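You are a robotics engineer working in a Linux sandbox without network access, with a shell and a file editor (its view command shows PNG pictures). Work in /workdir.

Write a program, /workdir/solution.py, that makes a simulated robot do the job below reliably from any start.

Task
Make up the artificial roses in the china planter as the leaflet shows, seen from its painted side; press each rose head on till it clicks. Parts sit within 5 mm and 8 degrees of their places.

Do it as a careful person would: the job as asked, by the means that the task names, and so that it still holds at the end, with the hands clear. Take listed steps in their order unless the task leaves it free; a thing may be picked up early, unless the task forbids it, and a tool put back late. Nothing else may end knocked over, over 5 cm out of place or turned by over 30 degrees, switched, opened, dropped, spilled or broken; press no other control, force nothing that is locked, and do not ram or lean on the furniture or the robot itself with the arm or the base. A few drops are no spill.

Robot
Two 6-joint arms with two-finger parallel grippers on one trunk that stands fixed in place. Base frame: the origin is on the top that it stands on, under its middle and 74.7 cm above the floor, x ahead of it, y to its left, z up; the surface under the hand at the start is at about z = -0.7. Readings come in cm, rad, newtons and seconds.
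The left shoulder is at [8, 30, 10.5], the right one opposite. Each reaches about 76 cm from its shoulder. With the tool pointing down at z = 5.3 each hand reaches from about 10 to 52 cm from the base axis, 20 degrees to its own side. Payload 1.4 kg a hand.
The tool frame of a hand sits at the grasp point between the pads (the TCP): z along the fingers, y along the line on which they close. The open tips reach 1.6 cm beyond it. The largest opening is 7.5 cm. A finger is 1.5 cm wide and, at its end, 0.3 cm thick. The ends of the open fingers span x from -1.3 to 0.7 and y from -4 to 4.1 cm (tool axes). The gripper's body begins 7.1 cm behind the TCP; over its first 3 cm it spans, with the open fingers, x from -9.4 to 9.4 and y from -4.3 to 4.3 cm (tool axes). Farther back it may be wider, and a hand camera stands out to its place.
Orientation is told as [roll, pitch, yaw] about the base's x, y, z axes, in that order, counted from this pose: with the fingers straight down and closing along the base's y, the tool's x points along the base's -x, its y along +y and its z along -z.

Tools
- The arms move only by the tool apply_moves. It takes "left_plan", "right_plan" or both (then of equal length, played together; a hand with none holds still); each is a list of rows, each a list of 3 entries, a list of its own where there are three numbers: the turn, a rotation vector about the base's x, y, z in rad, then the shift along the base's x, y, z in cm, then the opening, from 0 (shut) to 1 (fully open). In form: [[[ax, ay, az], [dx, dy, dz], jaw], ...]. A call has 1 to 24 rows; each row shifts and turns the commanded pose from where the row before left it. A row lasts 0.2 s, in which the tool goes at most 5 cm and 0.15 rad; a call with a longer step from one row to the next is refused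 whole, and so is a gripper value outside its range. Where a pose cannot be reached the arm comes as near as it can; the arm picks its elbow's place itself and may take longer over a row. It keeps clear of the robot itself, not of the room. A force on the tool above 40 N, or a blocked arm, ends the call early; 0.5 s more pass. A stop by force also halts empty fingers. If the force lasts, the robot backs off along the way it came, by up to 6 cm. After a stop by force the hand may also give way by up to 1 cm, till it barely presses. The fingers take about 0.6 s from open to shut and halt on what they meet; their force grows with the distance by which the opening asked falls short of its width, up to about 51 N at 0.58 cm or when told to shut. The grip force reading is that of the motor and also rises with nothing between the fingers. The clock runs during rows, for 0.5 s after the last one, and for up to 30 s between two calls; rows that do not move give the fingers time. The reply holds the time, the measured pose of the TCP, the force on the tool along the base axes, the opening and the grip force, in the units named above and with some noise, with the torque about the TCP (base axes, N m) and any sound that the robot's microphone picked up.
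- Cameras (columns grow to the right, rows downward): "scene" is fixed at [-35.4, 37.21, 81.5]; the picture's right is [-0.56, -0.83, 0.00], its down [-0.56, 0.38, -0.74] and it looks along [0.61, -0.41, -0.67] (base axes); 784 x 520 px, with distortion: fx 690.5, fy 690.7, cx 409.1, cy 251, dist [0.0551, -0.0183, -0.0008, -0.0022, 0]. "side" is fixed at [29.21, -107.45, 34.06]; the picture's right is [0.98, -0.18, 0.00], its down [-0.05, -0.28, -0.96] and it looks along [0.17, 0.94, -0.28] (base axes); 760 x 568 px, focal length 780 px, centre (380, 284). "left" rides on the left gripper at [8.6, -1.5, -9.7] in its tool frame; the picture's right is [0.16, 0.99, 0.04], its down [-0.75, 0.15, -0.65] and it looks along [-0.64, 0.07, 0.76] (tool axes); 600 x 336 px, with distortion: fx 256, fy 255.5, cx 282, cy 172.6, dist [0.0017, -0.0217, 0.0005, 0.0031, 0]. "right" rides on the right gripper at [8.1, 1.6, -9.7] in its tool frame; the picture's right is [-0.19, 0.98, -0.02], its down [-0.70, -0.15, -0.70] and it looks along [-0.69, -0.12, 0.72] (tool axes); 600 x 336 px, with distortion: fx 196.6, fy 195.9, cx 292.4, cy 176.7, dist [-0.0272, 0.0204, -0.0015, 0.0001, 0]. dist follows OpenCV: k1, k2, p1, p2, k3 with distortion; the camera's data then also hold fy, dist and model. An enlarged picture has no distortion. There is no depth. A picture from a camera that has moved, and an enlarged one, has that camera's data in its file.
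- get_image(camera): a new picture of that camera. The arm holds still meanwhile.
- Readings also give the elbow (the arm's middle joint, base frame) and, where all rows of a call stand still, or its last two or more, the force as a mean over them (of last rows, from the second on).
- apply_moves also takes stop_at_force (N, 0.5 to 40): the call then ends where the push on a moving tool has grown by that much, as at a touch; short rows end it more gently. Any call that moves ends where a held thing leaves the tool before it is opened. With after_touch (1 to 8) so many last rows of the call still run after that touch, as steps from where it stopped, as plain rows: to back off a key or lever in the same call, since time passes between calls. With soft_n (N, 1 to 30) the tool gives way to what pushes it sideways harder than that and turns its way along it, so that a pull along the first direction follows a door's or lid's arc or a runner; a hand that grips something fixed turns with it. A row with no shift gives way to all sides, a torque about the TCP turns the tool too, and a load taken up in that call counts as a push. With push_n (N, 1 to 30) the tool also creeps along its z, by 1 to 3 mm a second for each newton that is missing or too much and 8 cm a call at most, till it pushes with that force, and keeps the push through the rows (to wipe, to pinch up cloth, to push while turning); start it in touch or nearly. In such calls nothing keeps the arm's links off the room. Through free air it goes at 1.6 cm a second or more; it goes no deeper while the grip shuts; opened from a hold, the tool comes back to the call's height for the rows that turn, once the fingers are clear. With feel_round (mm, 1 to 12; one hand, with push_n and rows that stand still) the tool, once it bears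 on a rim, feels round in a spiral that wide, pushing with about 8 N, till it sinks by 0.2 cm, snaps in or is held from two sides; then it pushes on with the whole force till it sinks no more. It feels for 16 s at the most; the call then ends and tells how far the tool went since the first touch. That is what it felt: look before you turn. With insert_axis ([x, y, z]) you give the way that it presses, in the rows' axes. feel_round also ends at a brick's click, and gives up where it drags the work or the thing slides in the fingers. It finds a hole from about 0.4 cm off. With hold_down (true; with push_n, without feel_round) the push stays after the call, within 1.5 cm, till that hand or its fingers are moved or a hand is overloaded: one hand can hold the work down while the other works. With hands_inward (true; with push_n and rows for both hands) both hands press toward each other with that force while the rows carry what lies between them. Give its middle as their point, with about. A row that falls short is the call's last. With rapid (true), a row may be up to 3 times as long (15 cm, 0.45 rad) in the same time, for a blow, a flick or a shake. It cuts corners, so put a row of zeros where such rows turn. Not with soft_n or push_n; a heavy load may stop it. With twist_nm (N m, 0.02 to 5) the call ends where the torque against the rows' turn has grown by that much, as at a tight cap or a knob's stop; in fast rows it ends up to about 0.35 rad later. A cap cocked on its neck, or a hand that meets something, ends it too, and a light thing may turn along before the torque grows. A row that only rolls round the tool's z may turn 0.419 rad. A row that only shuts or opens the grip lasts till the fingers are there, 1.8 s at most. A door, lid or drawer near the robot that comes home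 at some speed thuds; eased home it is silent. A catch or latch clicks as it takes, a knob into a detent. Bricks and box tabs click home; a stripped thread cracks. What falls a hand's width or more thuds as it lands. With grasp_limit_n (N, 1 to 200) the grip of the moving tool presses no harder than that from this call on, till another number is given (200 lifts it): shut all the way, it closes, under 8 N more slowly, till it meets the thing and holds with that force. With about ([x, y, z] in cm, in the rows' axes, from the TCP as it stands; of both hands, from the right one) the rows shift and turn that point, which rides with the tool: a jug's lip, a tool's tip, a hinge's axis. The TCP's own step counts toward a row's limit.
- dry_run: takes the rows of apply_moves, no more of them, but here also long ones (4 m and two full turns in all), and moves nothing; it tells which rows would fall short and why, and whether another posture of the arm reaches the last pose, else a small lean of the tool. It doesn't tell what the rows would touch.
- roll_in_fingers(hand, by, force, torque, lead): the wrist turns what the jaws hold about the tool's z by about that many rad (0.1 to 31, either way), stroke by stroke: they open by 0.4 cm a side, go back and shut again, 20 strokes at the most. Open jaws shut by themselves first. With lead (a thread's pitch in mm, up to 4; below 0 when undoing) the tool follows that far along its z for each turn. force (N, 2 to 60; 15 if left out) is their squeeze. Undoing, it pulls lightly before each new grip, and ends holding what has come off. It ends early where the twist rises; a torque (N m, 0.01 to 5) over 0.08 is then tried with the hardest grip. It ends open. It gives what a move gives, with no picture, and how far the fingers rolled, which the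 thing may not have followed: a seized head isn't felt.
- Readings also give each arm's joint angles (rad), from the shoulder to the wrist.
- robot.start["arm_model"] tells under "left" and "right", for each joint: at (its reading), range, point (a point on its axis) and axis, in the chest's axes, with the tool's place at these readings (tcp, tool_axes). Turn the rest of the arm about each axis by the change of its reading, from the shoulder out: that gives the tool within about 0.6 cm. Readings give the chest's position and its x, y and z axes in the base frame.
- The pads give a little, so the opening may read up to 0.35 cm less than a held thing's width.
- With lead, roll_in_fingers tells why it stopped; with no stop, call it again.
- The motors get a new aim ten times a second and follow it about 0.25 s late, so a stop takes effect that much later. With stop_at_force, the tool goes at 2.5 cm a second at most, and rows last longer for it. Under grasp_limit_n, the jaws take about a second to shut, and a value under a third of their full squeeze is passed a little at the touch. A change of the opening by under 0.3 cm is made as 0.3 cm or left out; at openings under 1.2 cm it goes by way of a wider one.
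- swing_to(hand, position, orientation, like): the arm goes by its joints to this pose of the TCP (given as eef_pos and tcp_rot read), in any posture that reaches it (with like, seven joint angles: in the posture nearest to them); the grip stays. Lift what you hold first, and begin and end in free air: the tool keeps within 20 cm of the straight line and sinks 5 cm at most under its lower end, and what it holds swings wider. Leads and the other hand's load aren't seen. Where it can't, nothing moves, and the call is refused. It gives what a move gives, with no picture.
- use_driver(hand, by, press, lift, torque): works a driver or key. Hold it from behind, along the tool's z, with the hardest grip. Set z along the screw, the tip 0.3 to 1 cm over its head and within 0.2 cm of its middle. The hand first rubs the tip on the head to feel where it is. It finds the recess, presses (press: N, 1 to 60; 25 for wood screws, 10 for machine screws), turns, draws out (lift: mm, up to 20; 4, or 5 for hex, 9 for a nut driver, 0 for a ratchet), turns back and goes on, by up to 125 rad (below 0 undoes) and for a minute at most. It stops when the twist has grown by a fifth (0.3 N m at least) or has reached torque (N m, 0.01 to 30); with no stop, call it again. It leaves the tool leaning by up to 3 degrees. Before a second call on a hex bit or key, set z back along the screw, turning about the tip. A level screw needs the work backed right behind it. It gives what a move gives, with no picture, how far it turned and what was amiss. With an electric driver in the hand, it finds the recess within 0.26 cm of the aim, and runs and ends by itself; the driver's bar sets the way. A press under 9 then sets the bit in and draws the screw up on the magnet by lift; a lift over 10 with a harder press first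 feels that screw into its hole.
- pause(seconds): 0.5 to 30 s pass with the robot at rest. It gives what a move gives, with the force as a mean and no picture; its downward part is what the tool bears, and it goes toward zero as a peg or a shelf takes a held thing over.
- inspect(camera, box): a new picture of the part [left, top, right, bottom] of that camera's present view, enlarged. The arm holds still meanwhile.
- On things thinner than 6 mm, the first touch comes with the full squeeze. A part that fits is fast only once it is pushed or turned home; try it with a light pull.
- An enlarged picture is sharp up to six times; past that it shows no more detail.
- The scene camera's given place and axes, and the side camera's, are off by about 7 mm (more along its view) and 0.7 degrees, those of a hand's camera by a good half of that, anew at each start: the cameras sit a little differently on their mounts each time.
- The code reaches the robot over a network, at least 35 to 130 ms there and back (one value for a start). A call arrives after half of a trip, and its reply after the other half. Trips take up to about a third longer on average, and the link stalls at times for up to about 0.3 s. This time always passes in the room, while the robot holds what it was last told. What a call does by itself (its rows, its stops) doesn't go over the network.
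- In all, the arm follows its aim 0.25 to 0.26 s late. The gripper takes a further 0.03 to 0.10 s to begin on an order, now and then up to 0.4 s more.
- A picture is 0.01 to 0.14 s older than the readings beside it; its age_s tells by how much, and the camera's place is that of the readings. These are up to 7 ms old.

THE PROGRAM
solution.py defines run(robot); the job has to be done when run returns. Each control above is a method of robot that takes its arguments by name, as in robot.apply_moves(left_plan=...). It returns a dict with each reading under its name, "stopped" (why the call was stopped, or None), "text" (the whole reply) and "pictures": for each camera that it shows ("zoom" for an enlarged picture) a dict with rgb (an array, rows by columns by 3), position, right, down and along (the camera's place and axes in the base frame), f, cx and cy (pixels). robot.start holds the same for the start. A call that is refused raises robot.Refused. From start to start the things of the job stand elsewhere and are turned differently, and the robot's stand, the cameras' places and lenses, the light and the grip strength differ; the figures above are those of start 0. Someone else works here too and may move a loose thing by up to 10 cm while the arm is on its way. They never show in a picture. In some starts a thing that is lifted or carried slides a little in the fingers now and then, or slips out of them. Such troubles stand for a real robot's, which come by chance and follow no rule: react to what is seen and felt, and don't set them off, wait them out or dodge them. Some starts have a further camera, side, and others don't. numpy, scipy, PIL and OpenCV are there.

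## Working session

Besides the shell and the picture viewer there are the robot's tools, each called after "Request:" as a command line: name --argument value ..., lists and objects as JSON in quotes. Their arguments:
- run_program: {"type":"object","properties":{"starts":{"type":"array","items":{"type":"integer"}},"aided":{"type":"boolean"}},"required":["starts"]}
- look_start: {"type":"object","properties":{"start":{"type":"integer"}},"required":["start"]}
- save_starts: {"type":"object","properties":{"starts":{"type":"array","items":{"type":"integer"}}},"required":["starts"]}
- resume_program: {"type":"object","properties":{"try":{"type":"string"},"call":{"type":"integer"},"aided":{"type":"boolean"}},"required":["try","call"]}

Start 0 reads:
clock: 0.0
left_eef_pos: [39.73, 29.47, 11.48]
left_tcp_rot: [-0.011, 0.012, 0.002]
left_wrist_force: [-0.1, -0.3, -0.4]
left_moment: [0.03, -0.02, 0.03]
left_gripper_width: 7.49
left_finger_force: 0.0
left_joint angles: [0.009, 0.438, 0.0, 1.33, 1.384, 1.559, 0.01]
left_elbow: [19.2, 29.9, 34.4]
right_eef_pos: [39.8, -29.47, 12.01]
right_tcp_rot: [0.012, 0.024, -0.004]
right_wrist_force: [-0.6, 0.2, -0.1]
right_moment: [0.02, 0.0, 0.0]
right_gripper_width: 7.49
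right_finger_force: 0.0
right_joint angles: [0.009, 0.456, 0.0, 1.288, 1.422, 1.559, 0.012]
right_elbow: [19.6, -29.88, 34.22]
chest position: [0.0, 0.01, 10.5]
chest axes: [[1.0, 0.0, 0.0], [0.0, 1.0, 0.0], [0.0, 0.0, 1.0]]
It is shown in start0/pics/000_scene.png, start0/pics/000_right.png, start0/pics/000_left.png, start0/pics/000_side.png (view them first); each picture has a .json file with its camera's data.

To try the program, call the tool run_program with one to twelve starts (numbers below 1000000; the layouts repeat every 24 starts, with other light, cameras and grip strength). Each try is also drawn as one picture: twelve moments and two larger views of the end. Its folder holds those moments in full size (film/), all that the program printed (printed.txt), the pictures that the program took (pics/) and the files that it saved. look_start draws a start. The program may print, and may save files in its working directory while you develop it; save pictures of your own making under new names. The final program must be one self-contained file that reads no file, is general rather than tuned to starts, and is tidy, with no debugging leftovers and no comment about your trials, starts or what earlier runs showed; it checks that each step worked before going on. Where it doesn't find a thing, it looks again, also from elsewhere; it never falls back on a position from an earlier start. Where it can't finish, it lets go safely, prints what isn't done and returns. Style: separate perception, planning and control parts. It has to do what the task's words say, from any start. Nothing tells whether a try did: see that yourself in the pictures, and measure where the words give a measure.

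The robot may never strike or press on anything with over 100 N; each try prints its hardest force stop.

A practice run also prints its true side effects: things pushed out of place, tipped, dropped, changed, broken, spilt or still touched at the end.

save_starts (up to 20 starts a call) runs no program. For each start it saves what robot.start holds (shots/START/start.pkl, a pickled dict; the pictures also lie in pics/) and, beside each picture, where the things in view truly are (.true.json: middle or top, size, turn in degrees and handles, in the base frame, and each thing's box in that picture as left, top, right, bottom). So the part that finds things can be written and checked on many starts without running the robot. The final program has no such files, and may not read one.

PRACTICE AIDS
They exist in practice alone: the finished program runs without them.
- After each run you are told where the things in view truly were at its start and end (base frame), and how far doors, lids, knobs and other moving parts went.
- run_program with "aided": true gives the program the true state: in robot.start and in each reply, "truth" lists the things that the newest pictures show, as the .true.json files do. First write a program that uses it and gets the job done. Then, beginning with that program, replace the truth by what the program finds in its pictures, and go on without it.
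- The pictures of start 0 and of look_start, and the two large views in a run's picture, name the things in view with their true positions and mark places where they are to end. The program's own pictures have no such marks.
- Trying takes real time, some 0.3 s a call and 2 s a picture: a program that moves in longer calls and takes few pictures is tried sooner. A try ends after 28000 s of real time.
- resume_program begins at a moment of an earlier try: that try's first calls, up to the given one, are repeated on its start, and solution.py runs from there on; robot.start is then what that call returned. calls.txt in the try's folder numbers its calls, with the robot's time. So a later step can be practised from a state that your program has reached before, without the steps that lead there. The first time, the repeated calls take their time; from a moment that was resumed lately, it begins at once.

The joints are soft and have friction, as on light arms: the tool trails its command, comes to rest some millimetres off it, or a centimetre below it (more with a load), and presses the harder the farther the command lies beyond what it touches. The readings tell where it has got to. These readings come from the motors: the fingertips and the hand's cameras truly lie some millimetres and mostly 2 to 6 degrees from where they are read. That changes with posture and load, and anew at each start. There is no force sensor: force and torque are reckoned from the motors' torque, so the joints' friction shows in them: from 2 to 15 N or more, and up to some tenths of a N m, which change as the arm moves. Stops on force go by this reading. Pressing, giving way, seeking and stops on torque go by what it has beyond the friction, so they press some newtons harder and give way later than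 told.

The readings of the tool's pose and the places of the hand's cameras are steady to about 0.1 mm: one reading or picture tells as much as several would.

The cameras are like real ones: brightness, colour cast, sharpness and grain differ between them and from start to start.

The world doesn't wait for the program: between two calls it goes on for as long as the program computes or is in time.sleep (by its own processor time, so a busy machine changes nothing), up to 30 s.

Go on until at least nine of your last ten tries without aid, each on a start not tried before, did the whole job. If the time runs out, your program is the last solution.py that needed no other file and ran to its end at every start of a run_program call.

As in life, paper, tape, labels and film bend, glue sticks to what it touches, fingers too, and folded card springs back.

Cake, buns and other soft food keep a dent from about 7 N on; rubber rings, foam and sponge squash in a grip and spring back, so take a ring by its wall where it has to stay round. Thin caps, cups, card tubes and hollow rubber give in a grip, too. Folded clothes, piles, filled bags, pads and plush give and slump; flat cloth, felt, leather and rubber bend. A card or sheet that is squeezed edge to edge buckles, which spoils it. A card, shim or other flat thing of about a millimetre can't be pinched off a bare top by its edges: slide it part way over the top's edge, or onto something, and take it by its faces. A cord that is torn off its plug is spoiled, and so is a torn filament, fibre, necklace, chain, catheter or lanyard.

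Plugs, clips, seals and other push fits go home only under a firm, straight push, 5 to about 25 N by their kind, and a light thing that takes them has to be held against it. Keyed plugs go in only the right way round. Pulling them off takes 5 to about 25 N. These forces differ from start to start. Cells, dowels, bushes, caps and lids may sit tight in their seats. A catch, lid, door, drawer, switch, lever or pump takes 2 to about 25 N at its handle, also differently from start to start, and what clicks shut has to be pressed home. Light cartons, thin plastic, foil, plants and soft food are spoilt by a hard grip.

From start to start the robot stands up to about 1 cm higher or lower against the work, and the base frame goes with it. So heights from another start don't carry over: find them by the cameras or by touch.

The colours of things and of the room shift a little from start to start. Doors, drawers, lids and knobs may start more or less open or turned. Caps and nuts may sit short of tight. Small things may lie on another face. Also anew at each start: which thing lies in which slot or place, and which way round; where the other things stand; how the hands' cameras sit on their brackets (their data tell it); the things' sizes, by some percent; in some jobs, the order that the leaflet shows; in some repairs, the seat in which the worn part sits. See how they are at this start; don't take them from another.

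```bash
cd /workdir; ls -laR . | head -50; cat start0/pics/*.json; nproc; free -g; python3 -V
```

```text
.:
total 16
drwxr-xr-x  4 agent agent 4096 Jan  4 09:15 .
drwxr-xr-x 22 root  root  4096 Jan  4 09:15 ..
drwxr-xr-x  2 agent agent 4096 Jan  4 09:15 pics
drwxr-xr-x  3 agent agent 4096 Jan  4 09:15 start0

./pics:
total 8
drwxr-xr-x 2 agent agent 4096 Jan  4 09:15 .
drwxr-xr-x 4 agent agent 4096 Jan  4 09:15 ..

./start0:
total 12
drwxr-xr-x 3 agent agent 4096 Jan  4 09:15 .
drwxr-xr-x 4 agent agent 4096 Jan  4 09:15 ..
drwxr-xr-x 2 agent agent 4096 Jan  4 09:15 pics

./start0/pics:
total 1704
drwxr-xr-x 2 agent agent   4096 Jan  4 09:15 .
drwxr-xr-x 3 agent agent   4096 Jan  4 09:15 ..
-rw-r--r-- 1 agent agent    274 Jan  1  1970 000_left.json
-rw-r--r-- 1 agent agent 235707 Jan  1  1970 000_left.png
-rw-r--r-- 1 agent agent    275 Jan  1  1970 000_right.json
-rw-r--r-- 1 agent agent 305379 Jan  1  1970 000_right.png
-rw-r--r-- 1 agent agent    274 Jan  1  1970 000_scene.json
-rw-r--r-- 1 agent agent 553410 Jan  1  1970 000_scene.png
-rw-r--r-- 1 agent agent    197 Jan  1  1970 000_side.json
-rw-r--r-- 1 agent agent 615848 Jan  1  1970 000_side.png
{"position": [31.28, 27.96, 21.22], "right": [-0.1605, 0.9857, -0.0515], "down": [0.7575, 0.1564, 0.6338], "along": [0.6328, 0.0627, -0.7718], "f": 256.0, "cx": 282.0, "cy": 172.6, "fy": 255.5, "dist": [0.0017, -0.0217, 0.0005, 0.0031, 0], "model": "radial", "age_s": 0.031}{"position": [31.93, -27.98, 21.82], "right": [0.1921, 0.9811, 0.025], "down": [0.7184, -0.1579, 0.6775], "along": [0.6685, -0.1121, -0.7352], "f": 196.6, "cx": 292.4, "cy": 176.7, "fy": 195.9, "dist": [-0.0272, 0.0204, -0.0015, 0.0001, 0], "model": "radial", "age_s": 0.034}{"position": [-35.4, 37.21, 81.5], "right": [-0.5619, -0.8272, 0.0], "down": [-0.5577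, 0.3788, -0.7385], "along": [0.6109, -0.415, -0.6742], "f": 690.5, "cx": 409.1, "cy": 251.0, "fy": 690.7, "dist": [0.0551, -0.0183, -0.0008, -0.0022, 0], "model": "radial", "age_s": 0.057}{"position": [29.21, -107.45, 34.06], "right": [0.9839, -0.1787, 0.0], "down": [-0.0507, -0.2792, -0.9589], "along": [0.1714, 0.9435, -0.2838], "f": 780.3, "cx": 380.0, "cy": 284.0, "age_s": 0.059}2
               total        used        free      shared  buff/cache   available
Mem:               3           0           3           0           0           3
Swap:              0           0           0
Python 3.13.15
```

View /workdir/start0/pics/000_scene.png

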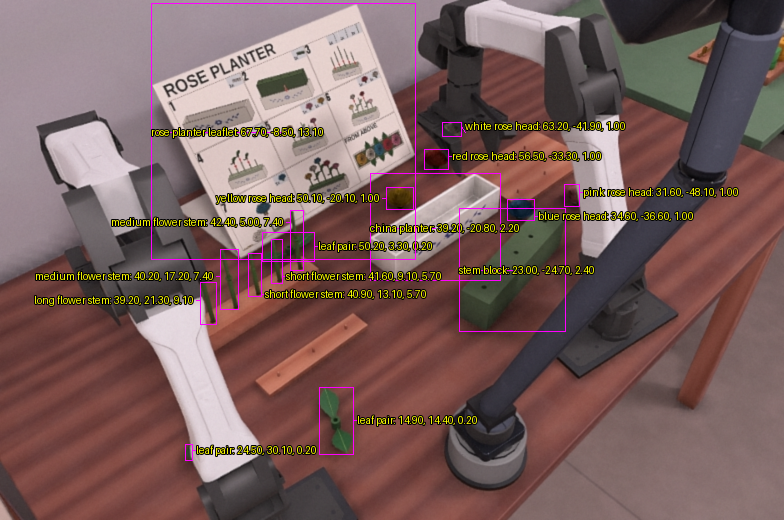

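View /workdir/start0/pics/000_right.png

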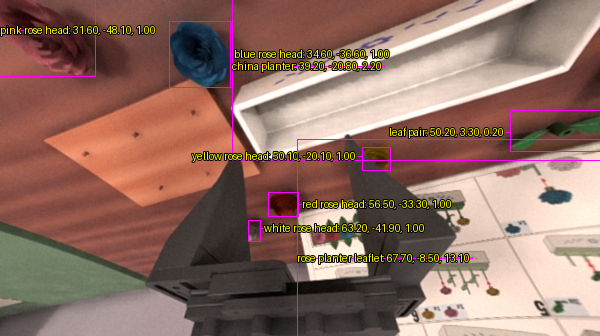

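View /workdir/start0/pics/000_left.png

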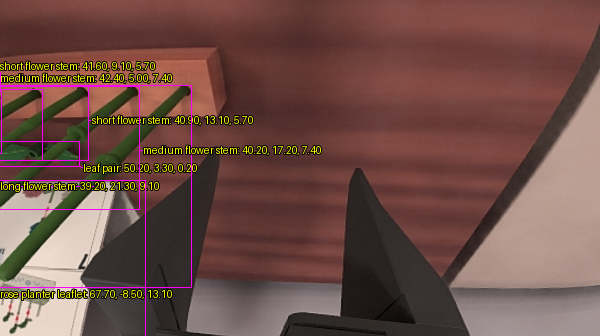

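View /workdir/start0/pics/000_side.png

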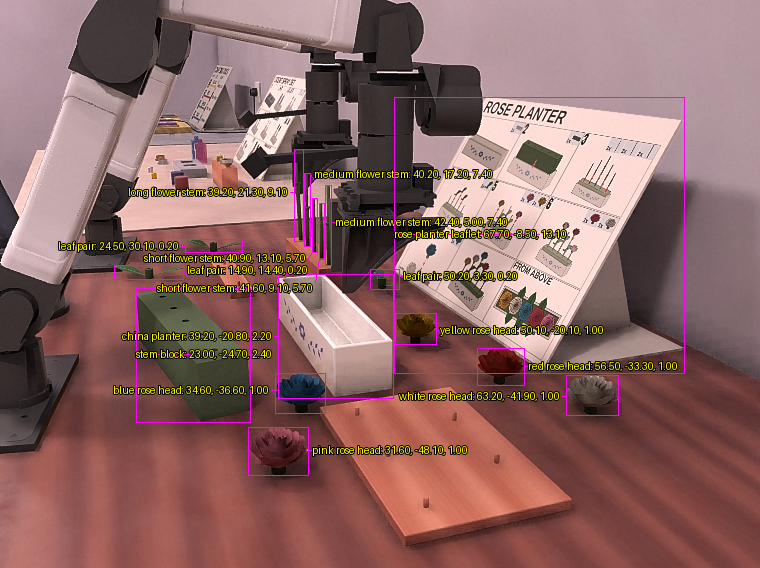

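Request:
save_starts --starts '[0,1,2,3,4,5,6,7,8,9,10,11,12,13,14,15,16,17,18,19]'

```text
shots/0: start.pkl, pics/000_scene.true.json, pics/000_right.true.json, pics/000_left.true.json, pics/000_side.true.json
shots/1: start.pkl, pics/000_scene.true.json, pics/000_right.true.json, pics/000_left.true.json, pics/000_side.true.json
shots/2: start.pkl, pics/000_scene.true.json, pics/000_right.true.json, pics/000_left.true.json, pics/000_side.true.json
shots/3: start.pkl, pics/000_scene.true.json, pics/000_right.true.json, pics/000_left.true.json, pics/000_side.true.json
shots/4: start.pkl, pics/000_scene.true.json, pics/000_right.true.json, pics/000_left.true.json, pics/000_side.true.json
shots/5: start.pkl, pics/000_scene.true.json, pics/000_right.true.json, pics/000_left.true.json, pics/000_side.true.json
shots/6: start.pkl, pics/000_scene.true.json, pics/000_right.true.json, pics/000_left.true.json, pics/000_side.true.json
shots/7: start.pkl, pics/000_scene.true.json, pics/000_right.true.json, pics/000_left.true.json, pics/000_side.true.json
shots/8: start.pkl, pics/000_scene.true.json, pics/000_right.true.json, pics/000_left.true.json, pics/000_side.true.json
shots/9: start.pkl, pics/000_scene.true.json, pics/000_right.true.json, pics/000_left.true.json, pics/000_side.true.json
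shots/10: start.pkl, pics/000_scene.true.json, pics/000_right.true.json, pics/000_left.true.json, pics/000_side.true.json
shots/11: start.pkl, pics/000_scene.true.json, pics/000_right.true.json, pics/000_left.true.json, pics/000_side.true.json
shots/12: start.pkl, pics/000_scene.true.json, pics/000_right.true.json, pics/000_left.true.json, pics/000_side.true.json
shots/13: start.pkl, pics/000_scene.true.json, pics/000_right.true.json, pics/000_left.true.json, pics/000_side.true.json
shots/14: start.pkl, pics/000_scene.true.json, pics/000_right.true.json, pics/000_left.true.json, pics/000_side.true.json
shots/15: start.pkl, pics/000_scene.true.json, pics/000_right.true.json, pics/000_left.true.json, pics/000_side.true.json
shots/16: start.pkl, pics/000_scene.true.json, pics/000_right.true.json, pics/000_left.true.json, pics/000_side.true.json
shots/17: start.pkl, pics/000_scene.true.json, pics/000_right.true.json, pics/000_left.true.json, pics/000_side.true.json
shots/18: start.pkl, pics/000_scene.true.json, pics/000_right.true.json, pics/000_left.true.json, pics/000_side.true.json
shots/19: start.pkl, pics/000_scene.true.json, pics/000_right.true.json, pics/000_left.true.json, pics/000_side.true.json
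```

```bash
cd /workdir; ls -R shots/0; cat shots/0/pics/*scene.true.json; pip list 2>/dev/null
```

```text
shots/0:
pics
start.pkl

shots/0/pics:
000_left.json
000_left.png
000_left.true.json
000_right.json
000_right.png
000_right.true.json
000_scene.json
000_scene.png
000_scene.true.json
000_side.json
000_side.png
000_side.true.json
{"time_s": 0.0, "things": [{"name": "china planter", "centre": [39.2, -20.8, 2.2], "size": [26.5, 6.5, 5.7], "yaw": -81.0, "tilt": 0, "foot_top_z": [-0.7, 5.0], "box": [370, 173, 500, 280]}, {"name": "stem block", "centre": [23.0, -24.7, 2.4], "size": [25.1, 5.1, 6.1], "yaw": -71.0, "tilt": 0, "foot_top_z": [-0.7, 5.4], "box": [459, 208, 565, 331]}, {"name": "short flower stem", "centre": [40.9, 13.1, 5.7], "size": [0.7, 0.7, 11.7], "yaw": -80.0, "tilt": 0, "foot_top_z": [-0.1, 11.6], "box": [248, 253, 261, 296]}, {"name": "medium flower stem", "centre": [42.4, 5.0, 7.4], "size": [1.1, 1.1, 15.0], "yaw": -80.0, "tilt": 0, "foot_top_z": [-0.1, 14.9], "box": [290, 210, 303, 270]}, {"name": "leaf pair", "centre": [50.2, 3.3, 0.2], "size": [2.9, 11.1, 1.9], "yaw": -171.0, "tilt": 0, "foot_top_z": [-0.7, 1.2], "box": [262, 232, 314, 261]}, {"name": "long flower stem", "centre": [39.2, 21.3, 9.1], "size": [1.1, 1.1, 18.4], "yaw": -80.0, "tilt": 2, "foot_top_z": [-0.1, 18.3], "box": [200, 282, 216, 324]}, {"name": "leaf pair", "centre": [14.9, 14.4, 0.2], "size": [2.9, 11.1, 1.9], "yaw": 76.0, "tilt": 0, "foot_top_z": [-0.7, 1.2], "box": [319, 387, 353, 454]}, {"name": "medium flower stem", "centre": [40.2, 17.2, 7.4], "size": [1.1, 1.1, 15.0], "yaw": -80.0, "tilt": 0, "foot_top_z": [-0.1, 14.9], "box": [220, 249, 238, 309]}, {"name": "leaf pair", "centre": [24.5, 30.1, 0.2], "size": [2.9, 11.1, 1.9], "yaw": -115.0, "tilt": 0, "foot_top_z": [-0.7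, 1.2], "box": [185, 444, 192, 460]}, {"name": "short flower stem", "centre": [41.6, 9.1, 5.7], "size": [0.7, 0.7, 11.7], "yaw": -80.0, "tilt": 0, "foot_top_z": [-0.1, 11.6], "box": [271, 239, 282, 283]}, {"name": "yellow rose head", "centre": [50.1, -20.1, 1.0], "size": [4.7, 4.7, 3.5], "yaw": 112.0, "tilt": 0, "foot_top_z": [-0.7, 2.8], "box": [386, 187, 413, 209]}, {"name": "white rose head", "centre": [63.2, -41.9, 1.0], "size": [4.7, 4.7, 3.5], "yaw": 136.0, "tilt": 0, "foot_top_z": [-0.7, 2.8], "box": [442, 122, 461, 136]}, {"name": "blue rose head", "centre": [34.6, -36.6, 1.0], "size": [4.7, 4.7, 3.5], "yaw": 9.0, "tilt": 0, "foot_top_z": [-0.7, 2.8], "box": [507, 199, 534, 220]}, {"name": "red rose head", "centre": [56.5, -33.3, 1.0], "size": [4.7, 4.7, 3.5], "yaw": 170.0, "tilt": 0, "foot_top_z": [-0.7, 2.8], "box": [424, 149, 448, 169]}, {"name": "pink rose head", "centre": [31.6, -48.1, 1.0], "size": [4.7, 4.7, 3.5], "yaw": -133.0, "tilt": 0, "foot_top_z": [-0.7, 2.8], "box": [564, 184, 579, 206]}, {"name": "rose planter leaflet", "centre": [67.7, -8.5, 13.1], "size": [43.7, 20.0, 27.6], "yaw": -79.0, "tilt": 0, "foot_top_z": [-0.7, 26.9], "box": [151, 3, 415, 259]}]}
```

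Request:
save_starts --starts '[20,21,22,23,24,25,26,27,28,29,30,31,32,33,34,35,36,37,38,39]'

```text
shots/20: start.pkl, pics/000_scene.true.json, pics/000_right.true.json, pics/000_left.true.json, pics/000_side.true.json
shots/21: start.pkl, pics/000_scene.true.json, pics/000_right.true.json, pics/000_left.true.json, pics/000_side.true.json
shots/22: start.pkl, pics/000_scene.true.json, pics/000_right.true.json, pics/000_left.true.json, pics/000_side.true.json
shots/23: start.pkl, pics/000_scene.true.json, pics/000_right.true.json, pics/000_left.true.json, pics/000_side.true.json
shots/24: start.pkl, pics/000_scene.true.json, pics/000_right.true.json, pics/000_left.true.json, pics/000_side.true.json
shots/25: start.pkl, pics/000_scene.true.json, pics/000_right.true.json, pics/000_left.true.json, pics/000_side.true.json
shots/26: start.pkl, pics/000_scene.true.json, pics/000_right.true.json, pics/000_left.true.json, pics/000_side.true.json
shots/27: start.pkl, pics/000_scene.true.json, pics/000_right.true.json, pics/000_left.true.json, pics/000_side.true.json
shots/28: start.pkl, pics/000_scene.true.json, pics/000_right.true.json, pics/000_left.true.json, pics/000_side.true.json
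shots/29: start.pkl, pics/000_scene.true.json, pics/000_right.true.json, pics/000_left.true.json, pics/000_side.true.json
shots/30: start.pkl, pics/000_scene.true.json, pics/000_right.true.json, pics/000_left.true.json, pics/000_side.true.json
shots/31: start.pkl, pics/000_scene.true.json, pics/000_right.true.json, pics/000_left.true.json, pics/000_side.true.json
shots/32: start.pkl, pics/000_scene.true.json, pics/000_right.true.json, pics/000_left.true.json, pics/000_side.true.json
shots/33: start.pkl, pics/000_scene.true.json, pics/000_right.true.json, pics/000_left.true.json, pics/000_side.true.json
shots/34: start.pkl, pics/000_scene.true.json, pics/000_right.true.json, pics/000_left.true.json, pics/000_side.true.json
shots/35: start.pkl, pics/000_scene.true.json, pics/000_right.true.json, pics/000_left.true.json, pics/000_side.true.json
shots/36: start.pkl, pics/000_scene.true.json, pics/000_right.true.json, pics/000_left.true.json, pics/000_side.true.json
shots/37: start.pkl, pics/000_scene.true.json, pics/000_right.true.json, pics/000_left.true.json, pics/000_side.true.json
shots/38: start.pkl, pics/000_scene.true.json, pics/000_right.true.json, pics/000_left.true.json, pics/000_side.true.json
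shots/39: start.pkl, pics/000_scene.true.json, pics/000_right.true.json, pics/000_left.true.json, pics/000_side.true.json
```

```bash
cd /workdir; python3 -c "
import pickle, numpy, scipy, cv2, PIL
print(numpy.__version__, scipy.__version__, cv2.__version__, PIL.__version__)
s=pickle.load(open('shots/0/start.pkl','rb'))
for k,v in s.items():
    if k!='pictures': print(k, v)
for k,v in s['pictures'].items():
    print(k, {a:b for a,b in v.items() if a!='rgb'})
"
python3 -c "import matplotlib" ; python3 -c "import torch"; python3 -c "import sklearn"; python3 -c "import numba"; which gcc
mkdir -p dev; cat > dev/mont.py <<'E'
import sys, cv2, numpy as np
def mont(ims, cols, w=None):
    if w:
        ims=[cv2.resize(i,(w,int(i.shape[0]*w/i.shape[1])),interpolation=cv2.INTER_AREA if w<i.shape[1] else cv2.INTER_CUBIC) for i in ims]
    H=max(i.shape[0] for i in ims); W=max(i.shape[1] for i in ims)
    rows=(len(ims)+cols-1)//cols
    out=np.zeros((rows*H,cols*W,3),np.uint8)
    for k,i in enumerate(ims):
        out[(k//cols)*H:(k//cols)*H+i.shape[0],(k%cols)*W:(k%cols)*W+i.shape[1]]=i
    return out
if __name__=='__main__':
    out,cols,w=sys.argv[1],int(sys.argv[2]),int(sys.argv[3])
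    ims=[]
    for f in sys.argv[4:]:
        i=cv2.imread(f)
        if i is None: continue
        i=cv2.resize(i,(w,int(i.shape[0]*w/i.shape[1])),interpolation=cv2.INTER_AREA if w<i.shape[1] else cv2.INTER_CUBIC)
        cv2.putText(i,f[-34:],(3,12),0,0.4,(0,255,255),1); ims.append(i)
    cv2.imwrite(out,mont(ims,cols))
E
python3 dev/mont.py /tmp/a.png 3 660 $(for i in 0 1 2 3 4 5 6 7 8 9 10 11; do echo shots/$i/pics/000_scene.png; done)
python3 dev/mont.py /tmp/b.png 3 660 $(for i in $(seq 12 23); do echo shots/$i/pics/000_scene.png; done)
```

```text
2.3.5 1.16.1 4.12.0 12.3.0
stopped None
text clock: 0.0
left_eef_pos: [39.73, 29.47, 11.48]
left_tcp_rot: [-0.011, 0.012, 0.002]
left_wrist_force: [-0.1, -0.3, -0.4]
left_moment: [0.03, -0.02, 0.03]
left_gripper_width: 7.49
left_finger_force: 0.0
left_joint angles: [0.009, 0.438, 0.0, 1.33, 1.384, 1.559, 0.01]
left_elbow: [19.2, 29.9, 34.4]
right_eef_pos: [39.8, -29.47, 12.01]
right_tcp_rot: [0.012, 0.024, -0.004]
right_wrist_force: [-0.6, 0.2, -0.1]
right_moment: [0.02, 0.0, 0.0]
right_gripper_width: 7.49
right_finger_force: 0.0
right_joint angles: [0.009, 0.456, 0.0, 1.288, 1.422, 1.559, 0.012]
right_elbow: [19.6, -29.88, 34.22]
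chest position: [0.0, 0.01, 10.5]
chest axes: [[1.0, 0.0, 0.0], [0.0, 1.0, 0.0], [0.0, 0.0, 1.0]]
clock 0.0
left_eef_pos [39.73, 29.47, 11.48]
left_tcp_rot [-0.011, 0.012, 0.002]
left_wrist_force [-0.1, -0.3, -0.4]
left_moment [0.03, -0.02, 0.03]
left_gripper_width 7.49
left_finger_force 0.0
left_joint angles [0.009, 0.438, 0.0, 1.33, 1.384, 1.559, 0.01]
left_elbow [19.2, 29.9, 34.4]
right_eef_pos [39.8, -29.47, 12.01]
right_tcp_rot [0.012, 0.024, -0.004]
right_wrist_force [-0.6, 0.2, -0.1]
right_moment [0.02, 0.0, 0.0]
right_gripper_width 7.49
right_finger_force 0.0
right_joint angles [0.009, 0.456, 0.0, 1.288, 1.422, 1.559, 0.012]
right_elbow [19.6, -29.88, 34.22]
chest position [0.0, 0.01, 10.5]
chest axes [[1.0, 0.0, 0.0], [0.0, 1.0, 0.0], [0.0, 0.0, 1.0]]
arm_model {'left': {'at': [0.00873, 0.4386, 0.0, 1.33081, 1.38405, 1.55928, 0.01047], 'range': [[-2.58309, 3.01942], [-1.53589, 2.05949], [0.0, 0.0], [0.03491, 3.05433], [-1.53589, 1.53589], [0.03491, 3.10669], [-2.05949, 2.05949]], 'point': [[6.0, 30.0, -4.09], [8.0, 29.98, 0.0], [8.0, 29.98, 0.0], [19.21, 29.88, 23.91], [44.41, 29.66, 24.95], [48.27, 29.63, 17.51], [44.28, 29.62, 14.03]], 'axis': [[0.0, 0.0, -1.0], [0.0088, 1.0, 0.0], [0.0, 0.0, 0.0], [0.0088, 1.0, 0.0], [0.0088, 1.0, 0.0], [0.9999, -0.0088, -0.0117], [0.0118, 0.0114, 0.9999]], 'slides': [False, False, False, False, False, False, False], 'tcp': [39.73, 29.47, 0.98], 'tool_axes': [[-0.9999, -0.0017, 0.0118], [-0.0019, 0.9999, -0.0113], [-0.0118, -0.0114, -0.9999]]}, 'right': {'at': [0.00873, 0.45483, 0.0, 1.28823, 1.42192, 1.55806, 0.01152], 'range': [[-2.58309, 3.01942], [-1.53589, 2.05949], [0.0, 0.0], [0.03491, 3.05433], [-1.53589, 1.53589], [0.03491, 3.10669], [-2.05949, 2.05949]], 'point': [[6.0, -30.0, -4.09], [8.0, -29.98, 0.0], [8.0, -29.98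, 0.0], [19.6, -29.88, 23.72], [44.76, -29.66, 25.43], [48.54, -29.63, 17.94], [44.5, -29.62, 14.5]], 'axis': [[0.0, 0.0, 1.0], [-0.0087, 1.0, 0.0], [0.0, 0.0, 0.0], [-0.0087, 1.0, 0.0], [-0.0087, 1.0, 0.0], [-0.9997, -0.0087, 0.0235], [-0.0236, 0.0125, -0.9996]], 'slides': [False, False, False, False, False, False, False], 'tcp': [39.8, -29.45, 1.51], 'tool_axes': [[-0.9997, 0.0028, 0.0236], [0.0031, 0.9999, 0.0124], [-0.0236, 0.0125, -0.9996]]}}
scene {'position': array([-35.4 ,  37.21,  81.5 ]), 'right': array([-0.5619, -0.8272,  0.    ]), 'down': array([-0.5577,  0.3788, -0.7385]), 'along': array([ 0.6109, -0.415 , -0.6742]), 'f': 690.5, 'cx': 409.1, 'cy': 251.0, 'fy': 690.7, 'dist': array([ 0.0551, -0.0183, -0.0008, -0.0022,  0.    ]), 'model': 'radial', 'age_s': 0.057}
right {'position': array([ 31.93, -27.98,  21.82]), 'right': array([0.1921, 0.9811, 0.025 ]), 'down': array([ 0.7184, -0.1579,  0.6775]), 'along': array([ 0.6685, -0.1121, -0.7352]), 'f': 196.6, 'cx': 292.4, 'cy': 176.7, 'fy': 195.9, 'dist': array([-0.0272,  0.0204, -0.0015,  0.0001,  0.    ]), 'model': 'radial', 'age_s': 0.034}
left {'position': array([31.28, 27.96, 21.22]), 'right': array([-0.1605,  0.9857, -0.0515]), 'down': array([0.7575, 0.1564, 0.6338]), 'along': array([ 0.6328,  0.0627, -0.7718]), 'f': 256.0, 'cx': 282.0, 'cy': 172.6, 'fy': 255.5, 'dist': array([ 0.0017, -0.0217,  0.0005,  0.0031,  0.    ]), 'model': 'radial', 'age_s': 0.031}
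side {'position': array([  29.21, -107.45,   34.06]), 'right': array([ 0.9839, -0.1787,  0.    ]), 'down': array([-0.0507, -0.2792, -0.9589]), 'along': array([ 0.1714,  0.9435, -0.2838]), 'f': 780.3, 'cx': 380.0, 'cy': 284.0, 'age_s': 0.059}Traceback (most recent call last):
  File "<string>", line 1, in <module>
    import matplotlib
ModuleNotFoundError: No module named 'matplotlib'
Traceback (most recent call last):
  File "<string>", line 1, in <module>
    import torch
ModuleNotFoundError: No module named 'torch'
Traceback (most recent call last):
  File "<string>", line 1, in <module>
    import sklearn
ModuleNotFoundError: No module named 'sklearn'
Traceback (most recent call last):
  File "<string>", line 1, in <module>
    import numba
ModuleNotFoundError: No module named 'numba'
which: no gcc in (/usr/local/sbin:/usr/local/bin:/usr/sbin:/usr/bin:/sbin:/bin)
```

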